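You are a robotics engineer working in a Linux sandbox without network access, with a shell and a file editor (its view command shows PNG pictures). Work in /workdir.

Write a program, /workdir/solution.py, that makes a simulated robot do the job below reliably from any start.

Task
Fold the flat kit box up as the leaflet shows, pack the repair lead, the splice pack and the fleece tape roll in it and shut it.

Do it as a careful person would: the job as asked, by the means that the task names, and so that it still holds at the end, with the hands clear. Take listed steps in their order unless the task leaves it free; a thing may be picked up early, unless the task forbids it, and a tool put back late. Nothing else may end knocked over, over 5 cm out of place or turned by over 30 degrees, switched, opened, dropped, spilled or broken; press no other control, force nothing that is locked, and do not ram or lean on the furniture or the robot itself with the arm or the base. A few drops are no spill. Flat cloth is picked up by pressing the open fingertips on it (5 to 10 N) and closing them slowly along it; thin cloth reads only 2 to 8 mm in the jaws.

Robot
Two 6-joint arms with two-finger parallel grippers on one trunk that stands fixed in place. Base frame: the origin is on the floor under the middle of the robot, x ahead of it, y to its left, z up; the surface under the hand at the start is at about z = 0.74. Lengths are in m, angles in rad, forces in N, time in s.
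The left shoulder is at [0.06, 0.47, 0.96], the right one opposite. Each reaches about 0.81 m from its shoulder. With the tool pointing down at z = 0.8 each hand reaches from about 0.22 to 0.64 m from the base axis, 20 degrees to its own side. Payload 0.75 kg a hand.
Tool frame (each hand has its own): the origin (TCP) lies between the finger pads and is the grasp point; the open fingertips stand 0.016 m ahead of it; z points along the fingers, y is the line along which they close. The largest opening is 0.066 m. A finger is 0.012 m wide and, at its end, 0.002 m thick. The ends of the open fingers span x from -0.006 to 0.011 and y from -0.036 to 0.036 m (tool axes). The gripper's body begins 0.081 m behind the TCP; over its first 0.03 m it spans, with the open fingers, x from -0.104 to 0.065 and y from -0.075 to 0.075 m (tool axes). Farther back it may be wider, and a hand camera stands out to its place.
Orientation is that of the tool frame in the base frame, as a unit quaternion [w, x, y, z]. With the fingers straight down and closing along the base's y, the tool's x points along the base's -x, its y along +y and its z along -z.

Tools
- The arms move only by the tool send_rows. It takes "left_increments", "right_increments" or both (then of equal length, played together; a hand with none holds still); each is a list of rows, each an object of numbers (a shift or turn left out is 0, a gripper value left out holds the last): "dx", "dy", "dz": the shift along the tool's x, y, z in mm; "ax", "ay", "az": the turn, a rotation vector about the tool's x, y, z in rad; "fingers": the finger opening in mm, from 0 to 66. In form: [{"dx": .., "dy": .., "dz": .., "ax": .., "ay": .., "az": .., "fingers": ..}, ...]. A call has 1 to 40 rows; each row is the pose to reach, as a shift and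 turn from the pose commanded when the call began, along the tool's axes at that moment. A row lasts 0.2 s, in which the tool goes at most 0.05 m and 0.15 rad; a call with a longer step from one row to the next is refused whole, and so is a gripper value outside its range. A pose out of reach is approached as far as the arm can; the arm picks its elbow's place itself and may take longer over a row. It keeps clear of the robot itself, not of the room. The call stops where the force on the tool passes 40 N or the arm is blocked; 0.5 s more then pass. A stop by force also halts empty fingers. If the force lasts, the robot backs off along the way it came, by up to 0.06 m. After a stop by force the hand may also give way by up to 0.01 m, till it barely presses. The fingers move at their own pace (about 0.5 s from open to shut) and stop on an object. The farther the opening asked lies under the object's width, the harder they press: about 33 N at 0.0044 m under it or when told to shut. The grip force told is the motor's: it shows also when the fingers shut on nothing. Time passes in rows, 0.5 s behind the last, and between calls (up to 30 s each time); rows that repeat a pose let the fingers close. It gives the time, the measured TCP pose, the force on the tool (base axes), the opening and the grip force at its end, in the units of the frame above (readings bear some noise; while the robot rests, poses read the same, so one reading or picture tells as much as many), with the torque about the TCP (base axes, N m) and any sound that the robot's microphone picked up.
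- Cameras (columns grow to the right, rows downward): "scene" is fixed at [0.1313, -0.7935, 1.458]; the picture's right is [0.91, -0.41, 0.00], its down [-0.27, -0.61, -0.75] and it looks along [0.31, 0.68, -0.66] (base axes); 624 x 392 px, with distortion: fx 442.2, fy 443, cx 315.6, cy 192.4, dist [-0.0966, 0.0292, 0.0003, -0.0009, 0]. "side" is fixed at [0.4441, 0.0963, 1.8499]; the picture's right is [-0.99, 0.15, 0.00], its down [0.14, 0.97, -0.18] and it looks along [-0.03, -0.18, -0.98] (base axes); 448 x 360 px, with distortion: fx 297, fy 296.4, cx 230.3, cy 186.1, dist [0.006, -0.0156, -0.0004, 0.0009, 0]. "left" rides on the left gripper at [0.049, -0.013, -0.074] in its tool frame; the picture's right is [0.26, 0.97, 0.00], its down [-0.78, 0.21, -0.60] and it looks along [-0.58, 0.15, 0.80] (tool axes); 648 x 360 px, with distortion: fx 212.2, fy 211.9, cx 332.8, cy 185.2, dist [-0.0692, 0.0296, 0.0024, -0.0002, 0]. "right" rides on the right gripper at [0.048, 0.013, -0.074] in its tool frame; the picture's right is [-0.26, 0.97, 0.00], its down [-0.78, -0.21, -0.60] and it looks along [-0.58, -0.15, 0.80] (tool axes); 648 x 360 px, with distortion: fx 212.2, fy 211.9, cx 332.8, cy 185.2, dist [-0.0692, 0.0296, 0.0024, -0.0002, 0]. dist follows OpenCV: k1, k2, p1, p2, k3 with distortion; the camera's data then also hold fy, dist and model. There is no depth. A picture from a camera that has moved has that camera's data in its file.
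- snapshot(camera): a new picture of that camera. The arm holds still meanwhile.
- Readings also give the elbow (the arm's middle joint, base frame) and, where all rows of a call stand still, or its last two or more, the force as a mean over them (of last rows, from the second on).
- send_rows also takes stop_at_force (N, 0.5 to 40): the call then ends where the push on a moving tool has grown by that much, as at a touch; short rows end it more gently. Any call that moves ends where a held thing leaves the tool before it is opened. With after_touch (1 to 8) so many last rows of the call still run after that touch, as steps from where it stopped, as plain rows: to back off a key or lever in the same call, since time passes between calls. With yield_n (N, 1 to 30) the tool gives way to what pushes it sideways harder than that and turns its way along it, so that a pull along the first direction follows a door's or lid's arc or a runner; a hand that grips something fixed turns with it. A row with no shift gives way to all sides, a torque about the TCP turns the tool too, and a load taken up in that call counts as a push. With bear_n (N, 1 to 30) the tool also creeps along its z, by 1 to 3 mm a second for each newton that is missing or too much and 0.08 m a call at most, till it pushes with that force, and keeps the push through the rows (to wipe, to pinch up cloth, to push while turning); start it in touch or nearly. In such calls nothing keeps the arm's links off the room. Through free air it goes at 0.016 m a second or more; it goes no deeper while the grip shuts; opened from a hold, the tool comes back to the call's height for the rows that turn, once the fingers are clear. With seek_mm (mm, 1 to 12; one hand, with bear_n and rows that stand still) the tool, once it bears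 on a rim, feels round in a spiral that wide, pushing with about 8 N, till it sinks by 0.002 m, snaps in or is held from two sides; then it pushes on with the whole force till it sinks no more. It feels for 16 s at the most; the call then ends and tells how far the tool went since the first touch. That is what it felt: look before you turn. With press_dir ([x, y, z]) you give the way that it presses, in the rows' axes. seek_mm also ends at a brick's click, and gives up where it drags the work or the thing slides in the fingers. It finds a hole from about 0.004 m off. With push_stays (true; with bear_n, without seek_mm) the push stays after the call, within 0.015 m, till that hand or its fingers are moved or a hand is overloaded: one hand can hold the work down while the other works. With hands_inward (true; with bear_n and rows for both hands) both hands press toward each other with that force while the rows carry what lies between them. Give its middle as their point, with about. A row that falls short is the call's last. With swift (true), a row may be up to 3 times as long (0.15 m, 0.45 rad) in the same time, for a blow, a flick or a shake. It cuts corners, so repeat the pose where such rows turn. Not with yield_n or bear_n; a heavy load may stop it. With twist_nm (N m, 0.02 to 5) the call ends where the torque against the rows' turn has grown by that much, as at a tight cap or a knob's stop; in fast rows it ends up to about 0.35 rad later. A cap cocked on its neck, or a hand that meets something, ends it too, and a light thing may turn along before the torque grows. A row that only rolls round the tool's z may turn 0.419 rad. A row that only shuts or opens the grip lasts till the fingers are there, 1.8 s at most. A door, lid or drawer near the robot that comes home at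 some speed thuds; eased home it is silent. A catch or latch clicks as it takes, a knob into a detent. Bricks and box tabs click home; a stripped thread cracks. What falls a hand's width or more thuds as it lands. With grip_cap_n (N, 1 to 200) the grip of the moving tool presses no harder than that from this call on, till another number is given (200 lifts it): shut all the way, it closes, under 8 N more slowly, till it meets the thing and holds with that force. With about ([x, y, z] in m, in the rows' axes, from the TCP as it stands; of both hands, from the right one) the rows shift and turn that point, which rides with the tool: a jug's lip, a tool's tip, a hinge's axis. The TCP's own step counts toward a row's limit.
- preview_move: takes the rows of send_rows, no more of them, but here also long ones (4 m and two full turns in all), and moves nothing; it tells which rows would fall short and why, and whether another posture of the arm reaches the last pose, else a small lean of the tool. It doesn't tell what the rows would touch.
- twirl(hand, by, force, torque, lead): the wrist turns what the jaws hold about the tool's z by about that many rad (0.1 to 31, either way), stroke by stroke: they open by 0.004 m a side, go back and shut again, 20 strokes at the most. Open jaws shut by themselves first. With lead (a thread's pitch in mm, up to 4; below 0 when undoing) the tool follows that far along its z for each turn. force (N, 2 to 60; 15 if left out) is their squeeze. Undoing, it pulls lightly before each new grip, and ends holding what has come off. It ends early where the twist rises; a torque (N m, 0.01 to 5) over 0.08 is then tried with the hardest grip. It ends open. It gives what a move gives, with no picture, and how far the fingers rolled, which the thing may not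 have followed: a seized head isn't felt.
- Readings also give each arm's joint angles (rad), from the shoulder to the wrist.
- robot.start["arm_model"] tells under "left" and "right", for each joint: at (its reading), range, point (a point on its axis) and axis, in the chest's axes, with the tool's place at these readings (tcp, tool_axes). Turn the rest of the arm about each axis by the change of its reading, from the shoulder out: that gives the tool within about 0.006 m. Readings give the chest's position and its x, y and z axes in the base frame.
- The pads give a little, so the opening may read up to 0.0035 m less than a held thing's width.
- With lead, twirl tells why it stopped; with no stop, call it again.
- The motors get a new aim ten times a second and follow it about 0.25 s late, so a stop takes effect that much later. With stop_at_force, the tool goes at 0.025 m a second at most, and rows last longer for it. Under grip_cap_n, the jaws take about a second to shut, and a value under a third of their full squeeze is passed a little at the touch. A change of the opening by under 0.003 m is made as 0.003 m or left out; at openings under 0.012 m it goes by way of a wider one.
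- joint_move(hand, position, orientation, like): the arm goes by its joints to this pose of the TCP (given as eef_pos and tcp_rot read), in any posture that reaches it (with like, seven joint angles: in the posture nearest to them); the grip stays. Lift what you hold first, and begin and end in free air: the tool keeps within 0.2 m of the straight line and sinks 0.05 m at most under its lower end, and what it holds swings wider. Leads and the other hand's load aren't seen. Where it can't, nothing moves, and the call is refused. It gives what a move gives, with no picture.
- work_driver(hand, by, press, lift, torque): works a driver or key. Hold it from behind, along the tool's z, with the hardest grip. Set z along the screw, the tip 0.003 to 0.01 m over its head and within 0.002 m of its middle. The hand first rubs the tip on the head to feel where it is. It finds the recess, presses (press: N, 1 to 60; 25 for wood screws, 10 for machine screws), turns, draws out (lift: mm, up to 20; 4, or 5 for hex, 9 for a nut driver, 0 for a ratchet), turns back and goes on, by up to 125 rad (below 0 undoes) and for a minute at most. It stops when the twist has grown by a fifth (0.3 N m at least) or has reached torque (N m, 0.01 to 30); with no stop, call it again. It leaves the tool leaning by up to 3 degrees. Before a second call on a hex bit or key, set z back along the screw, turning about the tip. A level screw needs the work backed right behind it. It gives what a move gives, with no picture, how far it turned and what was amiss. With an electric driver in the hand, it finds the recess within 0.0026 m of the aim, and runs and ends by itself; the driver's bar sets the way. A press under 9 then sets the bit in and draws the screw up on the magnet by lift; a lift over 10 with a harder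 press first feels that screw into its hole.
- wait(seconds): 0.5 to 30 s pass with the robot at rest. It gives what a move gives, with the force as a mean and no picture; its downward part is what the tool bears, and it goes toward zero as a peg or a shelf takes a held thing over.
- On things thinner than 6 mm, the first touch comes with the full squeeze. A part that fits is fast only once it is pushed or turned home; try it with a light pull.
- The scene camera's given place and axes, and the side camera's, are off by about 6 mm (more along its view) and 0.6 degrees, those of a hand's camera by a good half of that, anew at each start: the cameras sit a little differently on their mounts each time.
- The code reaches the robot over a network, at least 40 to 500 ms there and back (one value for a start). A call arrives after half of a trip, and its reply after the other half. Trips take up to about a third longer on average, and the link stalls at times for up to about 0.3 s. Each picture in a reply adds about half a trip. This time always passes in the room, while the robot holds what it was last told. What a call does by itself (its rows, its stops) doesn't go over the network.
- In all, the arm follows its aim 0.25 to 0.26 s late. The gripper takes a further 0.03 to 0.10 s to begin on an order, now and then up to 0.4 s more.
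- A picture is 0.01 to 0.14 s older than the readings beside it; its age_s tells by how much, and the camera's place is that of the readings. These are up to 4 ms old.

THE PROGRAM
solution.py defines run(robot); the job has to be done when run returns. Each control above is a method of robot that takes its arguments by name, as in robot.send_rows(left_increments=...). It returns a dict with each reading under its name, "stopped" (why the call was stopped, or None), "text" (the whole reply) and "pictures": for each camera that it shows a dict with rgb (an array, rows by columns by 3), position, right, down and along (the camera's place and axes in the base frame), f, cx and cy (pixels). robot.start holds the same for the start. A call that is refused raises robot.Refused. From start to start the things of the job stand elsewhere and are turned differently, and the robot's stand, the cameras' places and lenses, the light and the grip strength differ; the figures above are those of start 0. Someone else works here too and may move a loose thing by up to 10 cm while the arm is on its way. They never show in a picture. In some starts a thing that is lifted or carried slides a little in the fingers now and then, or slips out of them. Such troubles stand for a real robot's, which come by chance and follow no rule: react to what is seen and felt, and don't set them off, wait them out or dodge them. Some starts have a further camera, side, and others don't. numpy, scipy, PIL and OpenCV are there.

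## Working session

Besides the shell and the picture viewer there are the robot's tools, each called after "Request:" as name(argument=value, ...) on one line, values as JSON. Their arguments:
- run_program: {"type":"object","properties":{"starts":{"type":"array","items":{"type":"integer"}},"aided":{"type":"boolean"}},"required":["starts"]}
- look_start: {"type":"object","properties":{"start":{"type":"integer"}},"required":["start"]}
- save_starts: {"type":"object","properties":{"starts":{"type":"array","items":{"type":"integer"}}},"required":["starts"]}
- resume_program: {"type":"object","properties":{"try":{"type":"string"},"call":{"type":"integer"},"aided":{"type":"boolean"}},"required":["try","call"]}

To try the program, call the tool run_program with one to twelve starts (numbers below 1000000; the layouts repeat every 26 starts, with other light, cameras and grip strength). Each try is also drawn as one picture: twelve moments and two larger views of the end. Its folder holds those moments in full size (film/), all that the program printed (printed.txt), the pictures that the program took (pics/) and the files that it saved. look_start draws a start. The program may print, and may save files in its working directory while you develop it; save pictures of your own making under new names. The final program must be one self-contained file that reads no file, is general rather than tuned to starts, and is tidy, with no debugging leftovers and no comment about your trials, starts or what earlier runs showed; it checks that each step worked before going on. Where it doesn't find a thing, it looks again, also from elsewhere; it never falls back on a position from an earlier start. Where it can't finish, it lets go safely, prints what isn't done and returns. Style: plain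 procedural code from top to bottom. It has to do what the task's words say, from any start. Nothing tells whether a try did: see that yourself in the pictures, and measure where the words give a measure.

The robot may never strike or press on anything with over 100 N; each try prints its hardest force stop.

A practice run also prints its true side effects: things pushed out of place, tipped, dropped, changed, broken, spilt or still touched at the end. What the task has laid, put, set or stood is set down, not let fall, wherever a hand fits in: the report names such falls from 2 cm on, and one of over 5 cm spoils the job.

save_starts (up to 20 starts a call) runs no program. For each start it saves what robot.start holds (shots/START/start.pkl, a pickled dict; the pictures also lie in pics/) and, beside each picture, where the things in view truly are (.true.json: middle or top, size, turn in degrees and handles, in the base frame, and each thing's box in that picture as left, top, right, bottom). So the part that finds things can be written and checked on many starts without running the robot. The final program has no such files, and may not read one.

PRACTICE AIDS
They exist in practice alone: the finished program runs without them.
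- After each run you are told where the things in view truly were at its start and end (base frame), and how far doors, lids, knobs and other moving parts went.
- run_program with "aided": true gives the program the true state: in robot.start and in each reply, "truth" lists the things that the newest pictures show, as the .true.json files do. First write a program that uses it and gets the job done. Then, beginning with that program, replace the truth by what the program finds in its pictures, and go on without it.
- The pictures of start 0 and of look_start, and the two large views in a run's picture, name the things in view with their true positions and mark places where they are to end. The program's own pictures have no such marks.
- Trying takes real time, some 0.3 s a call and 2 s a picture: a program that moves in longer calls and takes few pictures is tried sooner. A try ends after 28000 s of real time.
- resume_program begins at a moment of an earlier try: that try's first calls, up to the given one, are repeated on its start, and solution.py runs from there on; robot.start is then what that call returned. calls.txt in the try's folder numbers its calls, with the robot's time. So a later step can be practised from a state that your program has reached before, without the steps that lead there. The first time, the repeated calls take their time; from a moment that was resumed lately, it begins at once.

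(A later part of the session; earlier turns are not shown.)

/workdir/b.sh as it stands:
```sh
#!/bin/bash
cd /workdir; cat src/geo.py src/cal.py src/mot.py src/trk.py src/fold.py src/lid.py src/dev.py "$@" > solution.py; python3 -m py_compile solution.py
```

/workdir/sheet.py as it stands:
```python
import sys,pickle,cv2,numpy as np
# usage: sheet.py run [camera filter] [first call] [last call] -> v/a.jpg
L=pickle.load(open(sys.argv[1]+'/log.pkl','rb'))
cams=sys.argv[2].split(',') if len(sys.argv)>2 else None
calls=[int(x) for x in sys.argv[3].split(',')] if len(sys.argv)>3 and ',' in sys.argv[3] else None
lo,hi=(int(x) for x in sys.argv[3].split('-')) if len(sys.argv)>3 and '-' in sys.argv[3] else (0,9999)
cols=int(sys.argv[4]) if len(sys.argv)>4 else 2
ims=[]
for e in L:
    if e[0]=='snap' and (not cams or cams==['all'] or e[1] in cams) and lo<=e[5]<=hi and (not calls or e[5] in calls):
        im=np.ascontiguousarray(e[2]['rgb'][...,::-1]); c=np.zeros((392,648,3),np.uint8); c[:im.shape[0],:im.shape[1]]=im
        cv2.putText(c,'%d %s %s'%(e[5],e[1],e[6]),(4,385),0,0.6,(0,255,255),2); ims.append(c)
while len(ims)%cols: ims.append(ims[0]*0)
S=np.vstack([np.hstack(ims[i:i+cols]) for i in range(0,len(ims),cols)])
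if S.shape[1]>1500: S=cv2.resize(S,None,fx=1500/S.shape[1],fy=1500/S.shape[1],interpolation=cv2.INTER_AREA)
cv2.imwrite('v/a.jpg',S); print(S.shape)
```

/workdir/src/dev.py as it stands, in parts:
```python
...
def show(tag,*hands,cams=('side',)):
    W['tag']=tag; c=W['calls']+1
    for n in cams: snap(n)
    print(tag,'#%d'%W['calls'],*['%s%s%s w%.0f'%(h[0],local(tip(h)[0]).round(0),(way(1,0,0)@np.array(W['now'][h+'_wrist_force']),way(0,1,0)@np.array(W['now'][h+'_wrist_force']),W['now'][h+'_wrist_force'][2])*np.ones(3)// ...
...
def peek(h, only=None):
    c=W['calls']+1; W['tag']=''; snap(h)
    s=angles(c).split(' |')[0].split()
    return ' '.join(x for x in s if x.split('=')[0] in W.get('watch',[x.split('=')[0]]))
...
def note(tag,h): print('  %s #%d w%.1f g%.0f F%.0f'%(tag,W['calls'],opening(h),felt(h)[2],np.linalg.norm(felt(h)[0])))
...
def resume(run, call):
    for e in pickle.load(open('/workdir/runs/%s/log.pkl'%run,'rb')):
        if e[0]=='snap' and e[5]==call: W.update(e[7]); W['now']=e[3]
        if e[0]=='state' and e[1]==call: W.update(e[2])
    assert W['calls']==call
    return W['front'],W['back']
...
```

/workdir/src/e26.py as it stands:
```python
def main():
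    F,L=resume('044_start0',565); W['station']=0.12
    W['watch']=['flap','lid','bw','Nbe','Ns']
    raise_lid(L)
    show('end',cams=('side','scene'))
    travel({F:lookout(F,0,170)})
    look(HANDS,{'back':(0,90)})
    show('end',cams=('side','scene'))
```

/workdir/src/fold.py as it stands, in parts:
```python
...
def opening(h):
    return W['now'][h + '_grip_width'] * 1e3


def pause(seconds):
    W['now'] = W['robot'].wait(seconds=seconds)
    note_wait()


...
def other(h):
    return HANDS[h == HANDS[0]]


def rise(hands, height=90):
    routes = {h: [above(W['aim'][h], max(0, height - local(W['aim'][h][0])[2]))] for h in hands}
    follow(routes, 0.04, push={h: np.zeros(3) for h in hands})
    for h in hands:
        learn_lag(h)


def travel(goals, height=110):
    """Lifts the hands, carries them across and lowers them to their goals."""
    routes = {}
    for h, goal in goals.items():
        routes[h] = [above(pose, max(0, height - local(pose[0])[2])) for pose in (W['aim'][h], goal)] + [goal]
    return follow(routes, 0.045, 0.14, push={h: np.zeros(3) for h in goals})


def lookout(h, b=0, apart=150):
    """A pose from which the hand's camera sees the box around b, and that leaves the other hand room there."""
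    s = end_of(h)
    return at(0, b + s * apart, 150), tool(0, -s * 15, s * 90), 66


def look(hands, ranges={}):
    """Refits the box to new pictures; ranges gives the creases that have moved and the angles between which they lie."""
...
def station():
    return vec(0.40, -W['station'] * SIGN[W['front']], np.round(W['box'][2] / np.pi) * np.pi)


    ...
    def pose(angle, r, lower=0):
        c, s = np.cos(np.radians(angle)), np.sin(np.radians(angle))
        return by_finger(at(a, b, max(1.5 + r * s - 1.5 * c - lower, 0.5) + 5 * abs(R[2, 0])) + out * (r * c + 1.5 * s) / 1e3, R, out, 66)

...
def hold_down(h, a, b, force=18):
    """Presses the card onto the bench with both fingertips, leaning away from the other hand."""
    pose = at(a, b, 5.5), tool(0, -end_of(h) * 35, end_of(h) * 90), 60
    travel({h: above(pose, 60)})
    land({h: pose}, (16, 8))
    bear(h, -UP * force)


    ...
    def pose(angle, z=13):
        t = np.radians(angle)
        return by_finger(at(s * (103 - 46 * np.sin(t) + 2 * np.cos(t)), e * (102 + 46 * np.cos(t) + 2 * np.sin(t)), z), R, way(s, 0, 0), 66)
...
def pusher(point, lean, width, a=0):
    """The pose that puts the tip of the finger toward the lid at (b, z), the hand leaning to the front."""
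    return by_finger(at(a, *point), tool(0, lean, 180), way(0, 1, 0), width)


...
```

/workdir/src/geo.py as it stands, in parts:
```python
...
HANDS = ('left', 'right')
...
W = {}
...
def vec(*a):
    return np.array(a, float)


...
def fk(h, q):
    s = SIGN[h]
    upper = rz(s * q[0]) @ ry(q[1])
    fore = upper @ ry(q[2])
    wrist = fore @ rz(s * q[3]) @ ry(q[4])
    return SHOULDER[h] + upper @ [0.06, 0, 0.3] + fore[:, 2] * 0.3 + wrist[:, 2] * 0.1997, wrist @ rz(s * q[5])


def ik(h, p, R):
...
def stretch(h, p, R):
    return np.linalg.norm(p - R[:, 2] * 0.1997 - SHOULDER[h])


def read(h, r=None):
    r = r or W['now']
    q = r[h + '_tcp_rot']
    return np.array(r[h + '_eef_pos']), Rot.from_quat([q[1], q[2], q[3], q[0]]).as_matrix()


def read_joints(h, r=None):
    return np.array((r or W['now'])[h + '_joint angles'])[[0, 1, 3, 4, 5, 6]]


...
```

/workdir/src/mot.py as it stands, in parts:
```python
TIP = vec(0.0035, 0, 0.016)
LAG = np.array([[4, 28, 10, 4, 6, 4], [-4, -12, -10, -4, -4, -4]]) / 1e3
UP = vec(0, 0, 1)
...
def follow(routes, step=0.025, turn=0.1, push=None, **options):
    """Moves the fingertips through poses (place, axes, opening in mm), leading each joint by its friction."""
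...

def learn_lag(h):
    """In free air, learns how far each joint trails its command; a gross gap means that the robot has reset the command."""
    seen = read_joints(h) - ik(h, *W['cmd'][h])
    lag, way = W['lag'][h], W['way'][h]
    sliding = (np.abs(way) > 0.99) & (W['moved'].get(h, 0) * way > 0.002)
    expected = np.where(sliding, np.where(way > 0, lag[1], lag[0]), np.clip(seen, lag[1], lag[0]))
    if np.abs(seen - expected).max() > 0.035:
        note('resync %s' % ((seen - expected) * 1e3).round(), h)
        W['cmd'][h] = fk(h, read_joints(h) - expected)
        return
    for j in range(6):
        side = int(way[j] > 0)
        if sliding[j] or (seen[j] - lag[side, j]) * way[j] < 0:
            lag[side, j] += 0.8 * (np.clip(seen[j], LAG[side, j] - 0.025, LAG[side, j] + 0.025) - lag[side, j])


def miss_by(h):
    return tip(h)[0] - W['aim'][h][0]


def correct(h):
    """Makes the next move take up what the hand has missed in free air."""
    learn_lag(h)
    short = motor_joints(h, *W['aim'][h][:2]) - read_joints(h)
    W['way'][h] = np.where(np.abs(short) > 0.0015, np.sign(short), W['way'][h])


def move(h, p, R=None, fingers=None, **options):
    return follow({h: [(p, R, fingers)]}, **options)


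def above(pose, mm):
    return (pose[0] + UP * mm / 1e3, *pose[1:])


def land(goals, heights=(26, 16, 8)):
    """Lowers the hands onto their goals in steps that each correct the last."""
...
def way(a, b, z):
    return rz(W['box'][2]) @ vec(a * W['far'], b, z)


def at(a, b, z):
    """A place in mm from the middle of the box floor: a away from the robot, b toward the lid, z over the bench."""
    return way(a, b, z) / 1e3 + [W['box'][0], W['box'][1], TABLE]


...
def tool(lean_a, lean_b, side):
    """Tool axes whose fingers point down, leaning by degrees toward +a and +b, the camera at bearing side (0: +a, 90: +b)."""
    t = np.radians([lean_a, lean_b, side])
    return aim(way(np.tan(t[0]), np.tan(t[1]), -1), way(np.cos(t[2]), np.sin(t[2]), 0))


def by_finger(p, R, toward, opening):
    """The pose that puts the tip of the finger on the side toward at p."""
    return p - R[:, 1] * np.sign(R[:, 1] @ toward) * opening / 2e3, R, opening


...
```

View /workdir/runs/045_start0/film.png

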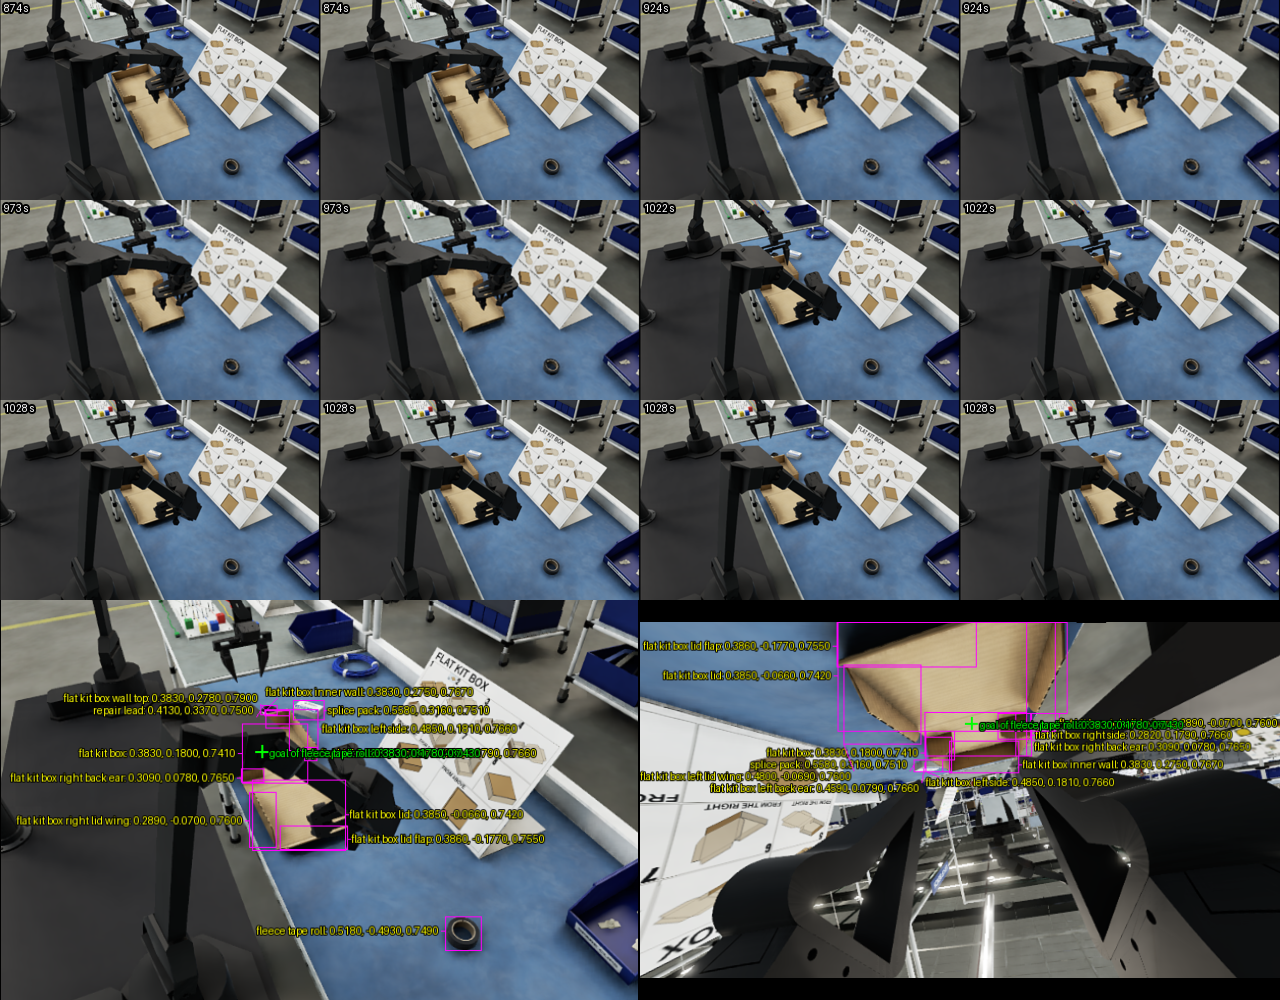

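```bash
cd /workdir; tail -32 runs/045_start0/calls.txt | cut -c1-150; cat an_f.py
```

```text
563 972.5 s send_rows
564 972.9 s snapshot
565 973.5 s snapshot
566 975.4 s send_rows
567 977.5 s send_rows
568 978.8 s send_rows
569 979.9 s send_rows
570 981.2 s send_rows
571 982.3 s send_rows
572 984.8 s send_rows
573 986.1 s send_rows
574 987.5 s send_rows
575 989.4 s send_rows
576 991.3 s send_rows
577 991.7 s snapshot
578 993.8 s send_rows
579 994.1 s snapshot
580 997.2 s send_rows
581 997.6 s snapshot
582 1003.4 s send_rows
583 1003.8 s snapshot
584 1014.9 s wait
585 1019.4 s send_rows
586 1019.8 s snapshot
587 1021.5 s send_rows
588 1021.9 s snapshot
589 1022.5 s snapshot
590 1025.0 s send_rows
591 1025.3 s snapshot
592 1025.9 s snapshot
593 1027.3 s snapshot
594 1027.9 s snapshot
import sys
for f in ('geo','cal','mot'): exec(open('src/%s.py'%f).read())
np.set_printoptions(precision=1)
L=pickle.load(open(sys.argv[1]+'/log.pkl','rb')); h=sys.argv[2]; lo,hi=map(int,sys.argv[3].split('-'))
for e in L:
    if e[0]=='snap' and e[5]>=lo: W.update(e[7]); break
for e in L:
    if e[0]=='move' and lo<=e[4]<=hi:
        cmd,r=e[1],e[2]; W['now']=r
        q=read_joints(h,r); qc=ik(h,*cmd[h]); p,R=tip(h); w=r[h+'_grip_width']
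        loc=lambda v: local(p+v/1e3)-local(p)
        print(e[4],'f',local(p+R[:,1]*w/2),local(p-R[:,1]*w/2),'tilt %.1f'%np.degrees(np.arcsin(R[2,1])),'dq',((q-qc)*1e3).round(0),'F',loc(np.array(r[h+'_wrist_force'])).round(0),'M',(loc(np.array(r[h+'_moment']))*10).round(0),'w%.1f g%.0f'%(w*1e3,r[h+'_grasp_force']),'STOP'*bool(r['stopped']))
```

```bash
cd /workdir; python3 an_f.py runs/045_start0 right 570-580; python3 an_f.py runs/045_start0 left 567-580; python3 sheet.py runs/045_start0 all 577,579 2; python3 - <<'EOF'
import pickle
L=pickle.load(open('/workdir/runs/045_start0/log.pkl','rb'))
for e in L:
    if e[0]=='snap' and e[5] in (577,579,581):
        for t in e[4]:
            if t['name'] in ('flat kit box','flat kit box lid flap','flat kit box lid'): print(e[5],t['name'],t['centre'],t.get('now'),t.get('tilt'))
EOF
```

```text
570 f [-32.3 339.4 150.3] [ 33.7 339.1 150.7] tilt -0.4 dq [ -9. -16.   6. -13.   3.   5.] F [-6.  5.  2.] M [ 1. -1.  0.] w66.0 g0 
571 f [-32.9 338.9 149.5] [ 33.1 338.5 149.8] tilt -0.3 dq [ -7. -14.   6. -13.   3.   5.] F [-7.  4.  1.] M [ 0. -0.  0.] w66.0 g0 
572 f [-22.5 365.5  66.9] [ 27.4 365.4  67.4] tilt -0.7 dq [ -7. -17.  -7. -15.   1.   8.] F [ 2. -0.  5.] M [ 1. -2.  2.] w49.9 g0 
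573 f [-21.6 368.6  33.3] [ 29.5 368.5  34.1] tilt -1.0 dq [-17. -36.   5. -30.  12.  17.] F [-14.  12.  22.] M [-2. -5.  5.] w51.2 g4 
574 f [-15.  377.1  19.3] [ 34.6 377.7  20.4] tilt -1.3 dq [-47. -44.   6. -39.  15.   3.] F [ 5.  2. -5.] M [-3.  2.  0.] w49.6 g0 STOP
575 f [-23.3 360.   16. ] [ 26.6 359.7  17. ] tilt -1.1 dq [ -0. -32.   4.   0.   2.   7.] F [-5.  4.  7.] M [-1.  1.  1.] w49.9 g0 
576 f [-27.7 340.1  16.2] [ 22.2 338.9  16.9] tilt -0.9 dq [  1. -28.   5.  -6.   5.   5.] F [-8.  6.  7.] M [ 2. -1.  2.] w49.9 g0 
578 f [-31.  329.1  57.8] [ 18.9 327.7  58.3] tilt -0.7 dq [12.  9. -4. -5. -8.  9.] F [10. -4. -8.] M [-3.  2. -1.] w49.9 g0 
580 f [-29.6 286.  137.9] [ 20.3 285.2 138.5] tilt -0.7 dq [  4.   9.   4.  -8. -10.   8.] F [ 0.  0. -9.] M [-3.  2. -1.] w49.9 g0 
567 f [32.7 41.1 74.1] [-29.   41.4  73.7] tilt 0.4 dq [ -1. -54.   5.   7.  11.  -0.] F [5. 3. 5.] M [ 0. -2. -2.] w61.7 g0 
568 f [31.6 40.4 28.4] [-30.1  40.6  28.4] tilt 0.0 dq [ -1. -52.  14.  -2.  16.   8.] F [-6. -5.  5.] M [-0. -2. -2.] w61.7 g0 
569 f [33.  42.9 20.8] [-28.7  43.   20.1] tilt 0.6 dq [ -3. -49.  17.  11.  15.  -2.] F [-10.  -9.   6.] M [-1. -3. -2.] w61.7 g0 
570 f [32.6 41.8 11.6] [-29.1  41.7  11. ] tilt 0.5 dq [ -3. -49.  17.   9.  15.  -2.] F [-9. -9.  6.] M [-1. -2. -2.] w61.7 g0 
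571 f [32.  39.7  6.3] [-29.4  40.2   6. ] tilt 0.3 dq [ -3. -73. -13.  30.  14.  -3.] F [ 9.  5. 16.] M [-0. -5. -3.] w61.4 g0 
572 f [32.5 39.7  6.4] [-28.9  40.4   6.1] tilt 0.3 dq [ -3. -73. -13.  33.  12.  -3.] F [ 6.  5. 16.] M [ 1. -0. -0.] w61.4 g0 
573 f [31.8 39.   5.7] [-29.6  39.7   5.5] tilt 0.2 dq [ -3. -73. -11.  30.  12.   0.] F [ 4.  2. 18.] M [1. 2. 3.] w61.4 g0 
574 f [34.9 35.6  6.8] [-26.8  36.5   6.8] tilt 0.0 dq [-14. -75. -13.  21.  21.   5.] F [-4. -4.  3.] M [2. 3. 2.] w61.7 g0 STOP
575 f [35.3 35.2  6.8] [-26.4  36.3   6.9] tilt -0.0 dq [-15. -75. -13.  21.  21.   7.] F [-0. -1.  1.] M [0. 1. 1.] w61.7 g0 
576 f [35.3 35.2  6.8] [-26.4  36.3   6.9] tilt -0.0 dq [-15. -75. -13.  21.  21.   7.] F [-0. -2.  1.] M [0. 1. 1.] w61.7 g0 
578 f [35.3 35.2  6.8] [-26.4  36.3   6.9] tilt -0.0 dq [-15. -75. -13.  21.  21.   7.] F [-0. -0.  0.] M [-0.  0.  1.] w61.7 g0 
580 f [35.3 35.2  6.8] [-26.4  36.3   6.9] tilt -0.0 dq [-15. -75. -13.  21.  21.   7.] F [-1. -2. -0.] M [-0. -0.  0.] w61.7 g0 
(392, 1296, 3)
577 flat kit box [0.383, 0.18, 0.742] None 0
577 flat kit box lid flap [0.386, -0.181, 0.75] 24.5 None
577 flat kit box lid [0.385, -0.067, 0.742] -0.2 None
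579 flat kit box [0.383, 0.18, 0.741] None 0
579 flat kit box lid flap [0.386, -0.177, 0.755] 42.4 None
579 flat kit box lid [0.385, -0.066, 0.742] -0.2 None
581 flat kit box [0.383, 0.18, 0.741] None 0
581 flat kit box lid flap [0.386, -0.177, 0.755] 42.4 None
581 flat kit box lid [0.385, -0.066, 0.742] -0.2 None
```

View /workdir/v/a.jpg

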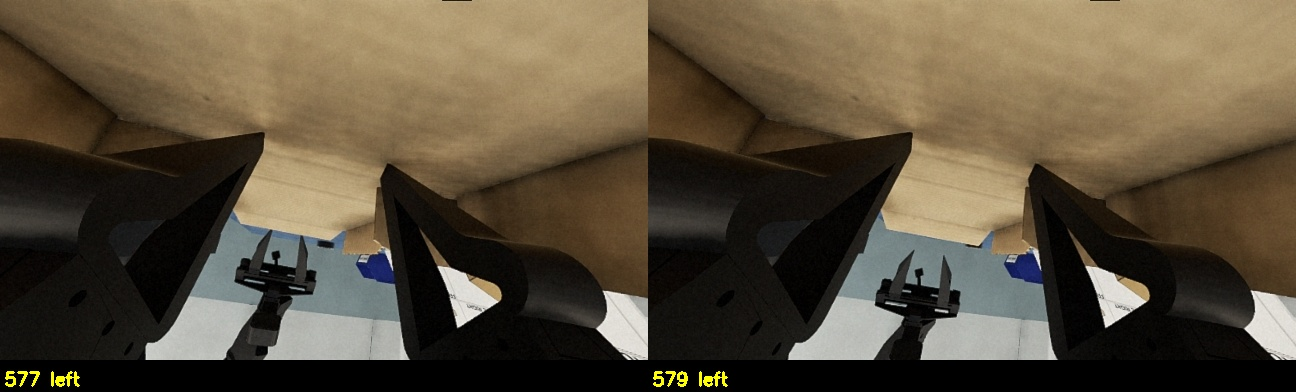

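```bash
cd /workdir; cat > src/lid.py <<'EOF'


def lid_point(back, lid, r, inward=-1.5):
    """Where (b, z) a point lies that is r mm along the lid from its crease and so far inward of it."""
    t = np.radians([back, back + lid])
    return vec(101.5, 1.5) + vec(np.cos(t) @ [48.2, r] - inward * np.sin(t[1]), np.sin(t) @ [48.2, r] + inward * np.cos(t[1]))


def lid_pusher(point, lean=45):
    return at(0, *point), tool(0, -lean, 90), 50


def raise_lid(h):
    """Presses the fingertips on the springy flap, and by it swings the lid and the back wall upright."""
    travel({h: lookout(h, 40, 300)})
    hold_down(other(h), 0, 40, 20)
    start = lid_pusher(lid_point(0, 0, 232, 23), 38)
    travel({h: above(start, 40)}, 80)
    land({h: start}, (15,))
    follow({h: [lid_pusher(lid_point(0, 0, 200, 23), 38)]}, step=0.004, push={h: way(0, -5, 0)})
    note('hook %s' % peek(other(h)), h)
    for leg in ((4, 8, 12), (18, 25, 35), (45, 55, 65), (75, 85, 92)):
        t = np.radians(leg[1])
        follow({h: [lid_pusher(lid_point(back, 0, 200, 23), 38) for back in leg]}, step=0.012, push={h: way(0, -np.cos(t), -np.sin(t)) * 5})
        note('lid %s' % peek(other(h)), h)
    pause(10)
    follow({h: [lid_pusher(lid_point(back, 0, r, 23), 38) for back, r in ((80, 200), (70, 200), (62, 205), (60, 240))]}, push={h: np.zeros(3)})
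    note('lid %s' % peek(other(h)), h)
    rise([other(h)], 70)
EOF
./b.sh src/e26.py
```

```text
(no output)
```

Request:
resume_program(try="044_start0", call=565, aided=true)

```text
start 0: the program ran to its end; ended at 1027 s after 30 calls; force stops 0; side effects: none; picture: runs/046_start0/film.png
truly, at the start (base frame, m): flat kit box middle [0.423, -0.054, 0.741], turned -179.0 degrees; repair lead middle [0.415, 0.324, 0.75], turned -129.0 degrees; flat kit box inside top [0.423, -0.056, 0.743], turned -179.0 degrees; splice pack middle [0.558, 0.316, 0.751], turned 127.0 degrees; fleece tape roll middle [0.518, -0.493, 0.749], turned 78.0 degrees; flat kit box inner wall middle [0.42, 0.126, 0.741], turned to 0.0 degrees (shut 90.0, open 0.0); flat kit box wall top middle [0.42, 0.099, 0.741], turned to -0.0 degrees (shut 90.0, open 0.0); flat kit box front wall middle [0.421, 0.072, 0.741], turned to -0.0 degrees (shut 90.0, open 0.0); flat kit box right front ear middle [0.295, 0.071, 0.741], turned to -0.0 degrees (shut 90.0, open 0.0); flat kit box left front ear middle [0.546, 0.076, 0.741], turned to -0.0 degrees (shut 90.0, open 0.0); flat kit box right back ear middle [0.3, -0.182, 0.741], turned to 0.0 degrees (shut 90.0, open 0.0); flat kit box right side middle [0.297, -0.057, 0.741], turned to 0.0 degrees (shut 90.0, open 0.0); flat kit box back wall middle [0.426, -0.18, 0.741], turned to -0.0 degrees (shut 90.0, open 0.0); flat kit box right lid wing middle [0.312, -0.306, 0.741], turned to 0.0 degrees (shut 90.0, open 0.0); flat kit box left side middle [0.549, -0.052, 0.741], turned to 0.0 degrees (shut 90.0, open 0.0); flat kit box lid middle [0.428, -0.3, 0.741], turned to 0.0 degrees (shut 90.0, open 0.0)
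truly, at the end (base frame, m): flat kit box middle [0.383, 0.136, 0.742], turned -179.0 degrees; repair lead middle [0.415, 0.324, 0.75], turned -129.0 degrees; flat kit box inside top [0.383, 0.135, 0.743], turned -179.0 degrees; splice pack middle [0.558, 0.316, 0.751], turned 127.0 degrees; fleece tape roll middle [0.518, -0.493, 0.749], turned 78.0 degrees; flat kit box wall top middle [0.382, 0.235, 0.79], turned to 79.9 degrees (shut 90.0, open 0.0); flat kit box front wall middle [0.382, 0.238, 0.766], turned to 89.5 degrees (shut 90.0, open 0.0); flat kit box inner wall middle [0.382, 0.231, 0.767], turned to 99.2 degrees (shut 90.0, open 0.0); flat kit box left side middle [0.485, 0.138, 0.766], turned to 88.7 degrees (shut 90.0, open 0.0); flat kit box right side middle [0.282, 0.135, 0.766], turned to 90.3 degrees (shut 90.0, open 0.0); flat kit box left lid wing middle [0.481, -0.111, 0.762], turned to 97.4 degrees (shut 90.0, open 0.0); flat kit box right lid wing middle [0.29, -0.114, 0.762], turned to 92.1 degrees (shut 90.0, open 0.0); flat kit box lid middle [0.387, -0.11, 0.743], turned to 0.9 degrees (shut 90.0, open 0.0); flat kit box lid flap middle [0.388, -0.215, 0.762], turned to 63.8 degrees (shut 90.0, open 0.0); flat kit box left back ear middle [0.46, 0.036, 0.766], turned to 83.3 degrees (shut 90.0, open 0.0); flat kit box right back ear middle [0.31, 0.034, 0.765], turned to 83.2 degrees (shut 90.0, open 0.0)
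truly, parts that move: flat kit box inner wall turns from 90 (shut) to 0 (open) degrees: 0 at the start, 0 to 99.2 on the way, 99.2 at the end; flat kit box wall top turns from 90 (shut) to 0 (open) degrees: -0 at the start, -0 to 79.9 on the way, 79.9 at the end; flat kit box front wall turns from 90 (shut) to 0 (open) degrees: -0 at the start, -0 to 89.5 on the way, 89.5 at the end; flat kit box right front ear turns from 90 (shut) to 0 (open) degrees: -0 at the start, -0 to -0 on the way, -0 at the end; flat kit box left front ear turns from 90 (shut) to 0 (open) degrees: -0 at the start, -0 to -0 on the way, -0 at the end; flat kit box right back ear turns from 90 (shut) to 0 (open) degrees: 0 at the start, 0 to 83.2 on the way, 83.2 at the end; flat kit box right side turns from 90 (shut) to 0 (open) degrees: 0 at the start, 0 to 90.4 on the way, 90.3 at the end; flat kit box back wall turns from 90 (shut) to 0 (open) degrees: -0 at the start, -0 to 10.8 on the way, -0 at the end
  hook Nbe=83 Ns=90 bw=4 flap=66 lid=4 #576 w50.2 g0 F15
  lid Nbe=83 Ns=90 bw=11 flap=64 lid=10 #578 w49.9 g0 F9
  lid Nbe=83 Ns=90 flap=64 lid=1 #580 w49.9 g0 F8
  lid Nbe=83 Ns=90 flap=64 lid=1 #582 w49.9 g0 F16
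  lid Nbe=83 Ns=90 flap=64 lid=1 #584 w49.9 g0 F22
  lid Nbe=83 Ns=90 flap=64 lid=1 #587 w49.9 g0 F16
end #590 Fbe=83 Flw=97 Fs=89 Nbe=83 Nlw=92 Ns=90 flap=64 in=99 top=80 |383 136 742 -179 t0
fit #593 q0.74 393 137 180.6 d10 1 -0.4 ba 2/-0?
end #595 Fbe=83 Flw=97 Fs=89 Nbe=83 Nlw=92 Ns=90 flap=64 fw=90 in=99 top=80 |383 136 742 -179 t0
```

```bash
cd /workdir; cat > jt.py <<'EOF'
import sys
for f in ('geo','cal','mot','trk','fold','lid'): exec(open('src/%s.py'%f).read())
W['box']=vec(0.40,0.12,np.pi); W['far']=-1.0; W['front']='left'
def J(h,pose):
    p,R=pose[:2]; p=p-R@TIP
    return ik(h,p,R).round(2), round(stretch(h,p,R),3)
if __name__=='__main__':
    s=pickle.load(open('shots/0/start.pkl','rb'))
    print([ (j['range']) for j in s['arm_model']['right']['joints']] if 'joints' in s['arm_model']['right'] else s['arm_model']['right'])
    for y in (0.12,0.02):
      W['box'][1]=y
      for back,lid,r,lean in ((0,0,220,50),(30,0,170,50),(60,0,170,60),(92,0,170,70),(90,30,160,55),(90,70,120,40)):
        print(y,back,lid,J('right',by_finger(at(0,*lid_point(back,lid,r)),tool(0,-lean,180),way(0,1,-1),66)))
EOF
python3 jt.py
```

```text
{'at': [0.89151, 0.21677, 0.0, 1.35141, 0.00105, 1.58528, 0.88942], 'range': [[-3.05433, 3.05433], [-1.81514, 1.22173], [0.0, 0.0], [0.03491, 3.10669], [-3.05433, 3.05433], [-1.8326, 2.19911], [-3.05433, 3.05433]], 'point': [[0.06, -0.47, -0.048], [0.06, -0.47, 0.0], [0.06, -0.47, 0.0], [0.1371, -0.3745, 0.2802], [0.2627, -0.2189, 0.2807], [0.3255, -0.1411, 0.2809], [0.3247, -0.142, 0.1762]], 'axis': [[0.0, 0.0, 1.0], [-0.7781, 0.6282, 0.0], [0.0, 0.0, 0.0], [-0.7781, 0.6282, 0.0], [0.6282, 0.7781, 0.0026], [-0.7781, 0.6282, 0.001], [-0.0083, -0.0086, -0.9999]], 'slides': [False, False, False, False, False, False, False], 'tcp': [0.3239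, -0.1428, 0.0812], 'tool_axes': [[-1.0, -0.0014, 0.0075], [-0.0015, 1.0, -0.0086], [-0.0075, -0.0086, -0.9999]]}
0.12 0 0 (array([ 0.22,  0.6 ,  2.08,  1.39,  0.86, -0.97]), np.float64(0.356))
0.12 30 0 (array([ 0.42,  0.35,  1.98,  1.23,  0.83, -0.48]), np.float64(0.38))
0.12 60 0 (array([ 0.54,  0.31,  1.83,  1.33,  0.87, -0.33]), np.float64(0.415))
0.12 92 0 (array([ 0.72,  0.47,  1.56,  1.53,  0.78, -0.32]), np.float64(0.47))
0.12 90 30 (array([0.87, 0.72, 1.08, 0.9 , 0.74, 0.37]), np.float64(0.548))
0.12 90 70 (array([0.96, 1.13, 0.5 , 0.47, 0.97, 0.8 ]), np.float64(0.599))
0.02 0 0 (array([-0.07,  0.59,  2.11,  1.17,  0.98, -1.03]), np.float64(0.349))
0.02 30 0 (array([ 0.16,  0.28,  2.1 ,  1.13,  0.99, -0.62]), np.float64(0.352))
0.02 60 0 (array([ 0.3 ,  0.2 ,  2.  ,  1.27,  1.04, -0.47]), np.float64(0.375))
0.02 92 0 (array([ 0.53,  0.31,  1.84,  1.54,  0.94, -0.47]), np.float64(0.413))
0.02 90 30 (array([0.73, 0.46, 1.52, 1.11, 0.75, 0.03]), np.float64(0.478))
0.02 90 70 (array([0.85, 0.73, 1.27, 0.71, 0.71, 0.4 ]), np.float64(0.521))
```

```bash
cd /workdir; cat > src/lid.py <<'EOF'


def lid_point(back, lid, r, inward=-1.5):
    """Where (b, z) a point lies that is r mm along the lid from its crease and so far inward of it."""
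    t = np.radians([back, back + lid])
    return vec(101.5, 1.5) + vec(np.cos(t) @ [48.2, r] - inward * np.sin(t[1]), np.sin(t) @ [48.2, r] + inward * np.cos(t[1]))


def lid_pusher(point, lean, width=66):
    """The pose that puts the lower fingertip at (b, z), the hand reaching in from behind the lid."""
    return by_finger(at(0, *point), tool(0, -lean, 180), way(0, 1, -1), width)


def raise_lid(h):
    """Wedges a finger under the lid's end, and swings the lid and the back wall upright."""
    travel({h: lookout(h, 40, 300)})
    hold_down(other(h), 0, 40, 20)
    start = lid_pusher((412, 12), 50)
    travel({h: above(start, 40)}, 80)
    land({h: start}, (15,))
    follow({h: [lid_pusher(point, 50) for point in ((350, 12), (335, 15), (318, 24))]}, step=0.008)
    note('hook %s' % peek(other(h)), h)
    for leg in ((12, 20, 28), (36, 44, 52), (60, 68, 76), (84, 92, 98)):
        follow({h: [lid_pusher(lid_point(back, 0, 165), 50 + back / 4) for back in leg]}, step=0.015)
        note('lid %s' % peek(other(h)), h)
    pause(10)
    follow({h: [lid_pusher(lid_point(back, 0, r), 50 + back / 4) for back, r in ((80, 165), (65, 165), (50, 165), (35, 170), (28, 260))]})
    note('lid %s' % peek(other(h)), h)
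    rise([other(h)], 70)
EOF
./b.sh src/e26.py
```

```text
(no output)
```

Request:
resume_program(try="044_start0", call=565, aided=true)

```text
start 0: the program ran to its end; ended at 1028 s after 30 calls; force stops 0; side effects: none; picture: runs/047_start0/film.png
truly, at the start (base frame, m): flat kit box middle [0.423, -0.054, 0.741], turned -179.0 degrees; repair lead middle [0.415, 0.324, 0.75], turned -129.0 degrees; flat kit box inside top [0.423, -0.056, 0.743], turned -179.0 degrees; splice pack middle [0.558, 0.316, 0.751], turned 127.0 degrees; fleece tape roll middle [0.518, -0.493, 0.749], turned 78.0 degrees; flat kit box inner wall middle [0.42, 0.126, 0.741], turned to 0.0 degrees (shut 90.0, open 0.0); flat kit box wall top middle [0.42, 0.099, 0.741], turned to -0.0 degrees (shut 90.0, open 0.0); flat kit box front wall middle [0.421, 0.072, 0.741], turned to -0.0 degrees (shut 90.0, open 0.0); flat kit box right front ear middle [0.295, 0.071, 0.741], turned to -0.0 degrees (shut 90.0, open 0.0); flat kit box left front ear middle [0.546, 0.076, 0.741], turned to -0.0 degrees (shut 90.0, open 0.0); flat kit box right back ear middle [0.3, -0.182, 0.741], turned to 0.0 degrees (shut 90.0, open 0.0); flat kit box right side middle [0.297, -0.057, 0.741], turned to 0.0 degrees (shut 90.0, open 0.0); flat kit box back wall middle [0.426, -0.18, 0.741], turned to -0.0 degrees (shut 90.0, open 0.0); flat kit box right lid wing middle [0.312, -0.306, 0.741], turned to 0.0 degrees (shut 90.0, open 0.0); flat kit box left side middle [0.549, -0.052, 0.741], turned to 0.0 degrees (shut 90.0, open 0.0); flat kit box lid middle [0.428, -0.3, 0.741], turned to 0.0 degrees (shut 90.0, open 0.0)
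truly, at the end (base frame, m): flat kit box middle [0.383, 0.137, 0.741], turned -179.0 degrees; repair lead middle [0.415, 0.324, 0.75], turned -129.0 degrees; flat kit box inside top [0.383, 0.135, 0.743], turned -179.0 degrees; splice pack middle [0.558, 0.316, 0.751], turned 127.0 degrees; fleece tape roll middle [0.518, -0.493, 0.749], turned 78.0 degrees; flat kit box wall top middle [0.382, 0.235, 0.79], turned to 79.8 degrees (shut 90.0, open 0.0); flat kit box front wall middle [0.382, 0.239, 0.766], turned to 89.5 degrees (shut 90.0, open 0.0); flat kit box inner wall middle [0.382, 0.232, 0.767], turned to 99.2 degrees (shut 90.0, open 0.0); flat kit box lid flap middle [0.388, -0.211, 0.76], turned to 72.7 degrees (shut 90.0, open 0.0); flat kit box lid middle [0.387, -0.109, 0.741], turned to -0.0 degrees (shut 90.0, open 0.0); flat kit box left lid wing middle [0.482, -0.111, 0.76], turned to 97.4 degrees (shut 90.0, open 0.0); flat kit box right lid wing middle [0.291, -0.114, 0.76], turned to 92.1 degrees (shut 90.0, open 0.0); flat kit box left side middle [0.485, 0.138, 0.766], turned to 88.7 degrees (shut 90.0, open 0.0); flat kit box right side middle [0.282, 0.135, 0.766], turned to 90.3 degrees (shut 90.0, open 0.0); flat kit box back wall middle [0.385, 0.011, 0.741], turned to 0.0 degrees (shut 90.0, open 0.0); flat kit box left back ear middle [0.46, 0.037, 0.766], turned to 83.3 degrees (shut 90.0, open 0.0)
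truly, parts that move: flat kit box inner wall turns from 90 (shut) to 0 (open) degrees: 0 at the start, 0 to 99.2 on the way, 99.2 at the end; flat kit box wall top turns from 90 (shut) to 0 (open) degrees: -0 at the start, -0 to 79.8 on the way, 79.8 at the end; flat kit box front wall turns from 90 (shut) to 0 (open) degrees: -0 at the start, -0 to 89.5 on the way, 89.5 at the end; flat kit box right front ear turns from 90 (shut) to 0 (open) degrees: -0 at the start, -0 to -0 on the way, -0 at the end; flat kit box left front ear turns from 90 (shut) to 0 (open) degrees: -0 at the start, -0 to -0 on the way, -0 at the end; flat kit box right back ear turns from 90 (shut) to 0 (open) degrees: 0 at the start, 0 to 83.2 on the way, 83.2 at the end; flat kit box right side turns from 90 (shut) to 0 (open) degrees: 0 at the start, 0 to 90.4 on the way, 90.3 at the end; flat kit box back wall turns from 90 (shut) to 0 (open) degrees: -0 at the start, -0 to 0.3 on the way, 0 at the end
  hook Nbe=83 Ns=90 flap=135 #576 w66.0 g0 F11
  lid Nbe=83 Ns=90 flap=73 #578 w66.0 g0 F9
  lid Nbe=83 Ns=90 flap=73 #580 w66.0 g0 F8
  lid Nbe=83 Ns=90 flap=73 #582 w66.0 g0 F13
  lid Nbe=83 Ns=90 flap=73 #584 w66.0 g0 F15
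  lid Nbe=83 Ns=90 flap=73 #587 w66.0 g0 F13
end #590 Fbe=83 Flw=97 Fs=89 Nbe=83 Nlw=92 Ns=90 flap=73 in=99 top=80 |383 137 741 -179 t0
fit #593 q0.72 393 138 181.2 d10 1 0.2 ba 1/0
end #595 Fbe=83 Flw=97 Fs=89 Nlw=92 Ns=90 flap=73 fw=90 in=99 top=80 |383 137 741 -179 t0
```

```bash
cd /workdir
cat > src/lid.py <<'EOF'


def lid_point(back, lid, r, inward=-1.5):
    """Where (b, z) a point lies that is r mm along the lid from its crease and so far inward of it."""
    t = np.radians([back, back + lid])
    return vec(101.5, 1.5) + vec(np.cos(t) @ [48.2, r] - inward * np.sin(t[1]), np.sin(t) @ [48.2, r] + inward * np.cos(t[1]))


def lid_pusher(point, lean, width=66):
    """The pose that puts the lower fingertip at (b, z), the hand reaching in from behind the lid."""
    return by_finger(at(0, *point), tool(0, -lean, 180), way(0, 1, -1), width)


def front_grip(lean, width=0):
    return at(0, -98.2 - lean * 0.23, 13 + max(lean, 0) * 0.1), tool(0, lean, 180), width


def grip_front(h):
    travel({h: above(front_grip(0, 40), 65)})
    land({h: front_grip(0, 40)}, (45, 20, 8))
    follow({h: [front_grip(0)] * 4}, grip_cap_n=200)
    note('front', h)
    return 6 < opening(h) < 13


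def raise_lid(h):
    """Slips a finger under the lid's end while the other hand tilts the box, and swings the lid and the back wall upright."""
    holder, start = other(h), lid_pusher((412, 12), 50)
    travel({h: above(start, 40), holder: lookout(holder)}, 80)
    land({h: start}, (15,))
    grip_front(holder)
    move(holder, *front_grip(14), turn=0.04)
    show('tilt', holder)
    move(h, *lid_pusher((315, 12), 50), step=0.012)
    note('hook %s' % peek(holder), h)
    follow({h: [lid_pusher(lid_point(12, 0, 165), 50)], holder: [front_grip(-5)]}, step=0.008, turn=0.06)
    for leg in ((20, 28), (36, 44, 52), (60, 68, 76), (84, 92, 98)):
        follow({h: [lid_pusher(lid_point(back, 0, 165), 50 + back / 4) for back in leg]}, step=0.015)
        show('lid', h, holder)
    pause(10)
    follow({h: [lid_pusher(lid_point(back, 0, r), 50 + back / 4) for back, r in ((80, 165), (65, 165), (50, 165), (35, 170), (28, 260))]})
    move(holder, *front_grip(0))
    show('lid', h, holder)
EOF
cat > src/e26.py <<'EOF'
def main():
    F,L=resume('044_start0',565); W['station']=0.12
    W['watch']=['flap','lid','bw','Nbe','Ns']
    raise_lid(L)
    show('end',cams=('side','scene'))
EOF
./b.sh src/e26.py
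```

```text
(no output)
```

Request:
resume_program(try="044_start0", call=565, aided=true)

```text
start 0: the program ran to its end; ended at 1029 s after 28 calls; force stops 0; side effects: kit box front is still touched; kit box inner is still touched; picture: runs/048_start0/film.png
truly, at the start (base frame, m): flat kit box middle [0.423, -0.054, 0.741], turned -179.0 degrees; repair lead middle [0.415, 0.324, 0.75], turned -129.0 degrees; flat kit box inside top [0.423, -0.056, 0.743], turned -179.0 degrees; splice pack middle [0.558, 0.316, 0.751], turned 127.0 degrees; fleece tape roll middle [0.518, -0.493, 0.749], turned 78.0 degrees; flat kit box inner wall middle [0.42, 0.126, 0.741], turned to 0.0 degrees (shut 90.0, open 0.0); flat kit box wall top middle [0.42, 0.099, 0.741], turned to -0.0 degrees (shut 90.0, open 0.0); flat kit box front wall middle [0.421, 0.072, 0.741], turned to -0.0 degrees (shut 90.0, open 0.0); flat kit box right front ear middle [0.295, 0.071, 0.741], turned to -0.0 degrees (shut 90.0, open 0.0); flat kit box left front ear middle [0.546, 0.076, 0.741], turned to -0.0 degrees (shut 90.0, open 0.0); flat kit box right back ear middle [0.3, -0.182, 0.741], turned to 0.0 degrees (shut 90.0, open 0.0); flat kit box right side middle [0.297, -0.057, 0.741], turned to 0.0 degrees (shut 90.0, open 0.0); flat kit box back wall middle [0.426, -0.18, 0.741], turned to -0.0 degrees (shut 90.0, open 0.0); flat kit box right lid wing middle [0.312, -0.306, 0.741], turned to 0.0 degrees (shut 90.0, open 0.0); flat kit box left side middle [0.549, -0.052, 0.741], turned to 0.0 degrees (shut 90.0, open 0.0); flat kit box lid middle [0.428, -0.3, 0.741], turned to 0.0 degrees (shut 90.0, open 0.0)
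truly, at the end (base frame, m): flat kit box middle [0.385, 0.13, 0.745], turned -179.0 degrees; repair lead middle [0.415, 0.324, 0.75], turned -129.0 degrees; flat kit box inside top [0.385, 0.128, 0.746], turned -179.0 degrees; splice pack middle [0.558, 0.316, 0.751], turned 127.0 degrees; fleece tape roll middle [0.518, -0.493, 0.749], turned 78.0 degrees; flat kit box inner wall middle [0.384, 0.226, 0.768], turned to 100.0 degrees (shut 90.0, open 0.0); flat kit box front wall middle [0.384, 0.232, 0.767], turned to 89.6 degrees (shut 90.0, open 0.0); flat kit box wall top middle [0.384, 0.229, 0.791], turned to 80.5 degrees (shut 90.0, open 0.0); flat kit box lid flap middle [0.388, -0.154, 0.919], turned to 60.3 degrees (shut 90.0, open 0.0); flat kit box left side middle [0.487, 0.131, 0.768], turned to 88.9 degrees (shut 90.0, open 0.0); flat kit box right side middle [0.283, 0.13, 0.769], turned to 89.6 degrees (shut 90.0, open 0.0); flat kit box lid middle [0.387, -0.084, 0.838], turned to 1.7 degrees (shut 90.0, open 0.0); flat kit box left lid wing middle [0.482, -0.073, 0.854], turned to 97.4 degrees (shut 90.0, open 0.0); flat kit box right lid wing middle [0.291, -0.075, 0.855], turned to 92.1 degrees (shut 90.0, open 0.0); flat kit box left back ear middle [0.461, 0.03, 0.771], turned to 84.2 degrees (shut 90.0, open 0.0); flat kit box right back ear middle [0.311, 0.029, 0.771], turned to 85.3 degrees (shut 90.0, open 0.0)
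truly, parts that move: flat kit box inner wall turns from 90 (shut) to 0 (open) degrees: 0 at the start, 0 to 100.7 on the way, 100 at the end; flat kit box wall top turns from 90 (shut) to 0 (open) degrees: -0 at the start, -0 to 81.2 on the way, 80.5 at the end; flat kit box front wall turns from 90 (shut) to 0 (open) degrees: -0 at the start, -0 to 90.5 on the way, 89.6 at the end; flat kit box right front ear turns from 90 (shut) to 0 (open) degrees: -0 at the start, -0 to -0 on the way, -0 at the end; flat kit box left front ear turns from 90 (shut) to 0 (open) degrees: -0 at the start, -0 to -0 on the way, -0 at the end; flat kit box right back ear turns from 90 (shut) to 0 (open) degrees: 0 at the start, 0 to 87.1 on the way, 85.3 at the end; flat kit box right side turns from 90 (shut) to 0 (open) degrees: 0 at the start, 0 to 90.4 on the way, 89.6 at the end; flat kit box back wall turns from 90 (shut) to 0 (open) degrees: -0 at the start, -2.7 to 90.5 on the way, 90.5 at the end
  front #574 w8.4 g33 F11
tilt #576 l[ -1. -97.  20.][12.  6. -8.] w8 Fbe=83 Flw=97 Fs=89 Nbe=83 Nlw=92 Ns=90 bw=-3 flap=64 in=100 lid=-2 top=80 |385 133 771 -179 t15
  hook Ns=90 bw=3 flap=84 lid=6 #578 w65.7 g0 F16
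lid #581 r[  0. 275. 126.][ -1.   0. -11.] w66 l[  4. -95.  19.][-10.  -9.   4.] w8 Fbe=84 Flw=97 Fs=89 Nlw=92 Ns=90 bw=36 flap=64 fw=90 in=99 lid=15 top=81 |389 131 743 -179 t1
lid #583 r[  2. 219. 199.][ 8. -2. -6.] w66 l[  4. -94.  19.][-8. -7.  4.] w8 Fbe=86 Flw=97 Fs=89 Nbe=87 Nlw=92 Ns=90 flap=63 fw=90 in=99 lid=14 top=81 |389 131 743 -179 t1
lid #585 r[  1. 145. 233.][-10.   9.   1.] w66 l[  4. -94.  19.][-6. -7.  4.] w8 Fbe=88 Flw=97 Fs=89 Nlw=92 Ns=90 bw=67 flap=64 fw=90 in=99 lid=13 top=81 |389 131 743 -179 t1
lid #587 r[  1.  67. 237.][-10.  11.   2.] w66 l[  4. -94.  19.][-6. -6.  3.] w8 Fbe=90 Flw=97 Fs=89 Nlw=92 Ns=90 bw=90 flap=64 fw=90 in=99 lid=13 top=81 |390 130 743 -179 t1
lid #591 r[  1. 358. 177.][ 9. -3. -8.] w66 l[  1. -94.  17.][13.  8. -8.] w8 Fbe=84 Flw=97 Fs=89 Nbe=85 Nlw=92 Ns=90 flap=60 fw=90 in=100 lid=2 top=81 |385 130 745 -179 t2
end #593 Fbe=84 Flw=97 Fs=89 Nbe=85 Nlw=92 Ns=90 flap=60 fw=90 in=100 lid=2 top=80 |385 130 745 -179 t1
```

```bash
cd /workdir
python3 - <<'EOF'
s=open('src/mot.py').read()
a=s.index('def learn_lag'); b=s.index('def miss_by')
s=s[:a]+'''def learn_lag(h):
    """In free air, learns how far each joint trails its command; what friction can't explain is a command that was reset."""
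    lag, way = W['lag'][h], W['way'][h]
    seen = read_joints(h) - ik(h, *W['cmd'][h])
    sliding = (np.abs(way) > 0.99) & (W['moved'].get(h, 0) * way > 0.002)
    likely = np.clip(seen, np.where(sliding & (way < 0), LAG[0], LAG[1]) - 0.014, np.where(sliding & (way > 0), LAG[1], LAG[0]) + 0.014)
    if np.abs(seen - likely).max() > 0.012:
        note('resync %s' % ((seen - likely) * 1e3).round(), h)
    W['cmd'][h] = fk(h, read_joints(h) - likely)
    for j in range(6):
        side = int(way[j] > 0)
        if sliding[j] or (likely[j] - lag[side, j]) * way[j] < 0:
            lag[side, j] += 0.8 * (likely[j] - lag[side, j])


'''+s[b:]
open('src/mot.py','w').write(s)
s=open('src/lid.py').read()
s=s.replace("front_grip(14)","front_grip(8)").replace("(315, 12)","(320, 12)")
s+='''

def carry_box(h, goal):
    """Slides the box by its front wall."""
    steps = []
    for W['box'] in np.linspace(W['box'], goal, 6)[1:]:
        steps.append(front_grip(0))
    follow({h: steps}, step=0.012)


def straddle(gape, flap, slack=0):
    """The pose with one fingertip on the lid, which gapes by so many degrees, and the other on its flap."""
    t = np.radians(flap)
    upper = lid_point(90, 90 - gape, 171)
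    lower = lid_point(90, 90 - gape, 193 + 27 * np.cos(t) + 1.5 * np.sin(t), 27 * np.sin(t) - 1.5 * np.cos(t))
    span = upper - lower
    return pusher(upper, np.degrees(np.arctan2(span[1], span[0])), np.linalg.norm(span) + slack)


def shut_lid(h):
    holder = other(h)
    follow({h: [lid_pusher(lid_point(back, 0, r), 50 + back / 4) for back, r in ((25, 260), (28, 170), (45, 165), (60, 165), (75, 165), (90, 165))]}, step=0.02)
    follow({h: [lid_pusher(lid_point(90, lid, 165), 72 - lid / 3) for lid in (10, 20, 30)]}, step=0.012)
    show('60', h, holder)
    move(holder, *front_grip(0, 40))
    show('open', h, holder)
    follow({holder: [above(front_grip(0, 40), 25), (at(0, -112, 70), tool(0, 15, 180), 40), (at(0, -200, 110), tool(0, 25, 180), 60)]})
    for lid in (40, 45, 50, 56, 62, 68):
        follow({h: [lid_pusher(lid_point(90, lid, 195 - lid), 72 - lid / 2.5, 20)]}, step=0.008)
        show('lid %d' % lid, h)


def tuck(h):
    backer = other(h)
    follow({h: [above(straddle(22, 62, 18), 50)]})
    learn_lag(h)
    follow({h: [above(straddle(22, 62, 18), 15), straddle(17, 62, 18)]}, step=0.008)
    show('on', h)
    stop = at(0, 103, 36), tool(0, -45, 90), 60
    follow({backer: [above(W['aim'][backer], 25), (at(0, 135, 95), stop[1], 60), (at(0, 135, 36), None, None)]})
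    correct(backer)
    follow({backer: [(at(0, 106, 36), None, None)]}, step=0.006)
    show('stop', backer)
    for gape, flap in ((17, 62), (17, 77), (17, 92), (16, 106), (13, 106), (10, 104)):
        follow({h: [straddle(gape, flap)]}, step=0.004, turn=0.06, push={h: way(0, (flap - 62) / 5, 0)})
        show('tuck', h)
    follow({h: [pusher(lid_point(90, 80, 171), 25, 52)]}, step=0.004, turn=0.06, push={h: np.zeros(3)})
    show('off', h)
    follow({h: [pusher(lid_point(90, 90, 171), 20, 52)]}, step=0.004, push={h: -UP * 8})
    show('home', h)
    pause(15)
    follow({backer: [(at(0, 135, 40), None, None)]})
    rise(HANDS, 120)
    show('free', h)
'''
open('src/lid.py','w').write(s)
EOF
cat > src/e27.py <<'EOF'
def main():
    F,L=resume('048_start0',593); W['station']=0.02
    W['lag']={h:LAG.copy() for h in HANDS}
    move(L,at(0,440,200)); learn_lag(L)
    move(F,*front_grip(0,40)); rise([F]); look([F],{'back':(20,70)}); grip_front(F)
    carry_box(F,station())
    shut_lid(L)
    show('end',cams=('side','scene'))
    tuck(F)
    pause(20)
    show('end',cams=('side','scene'))
EOF
./b.sh src/e27.py
```

```text
(no output)
```

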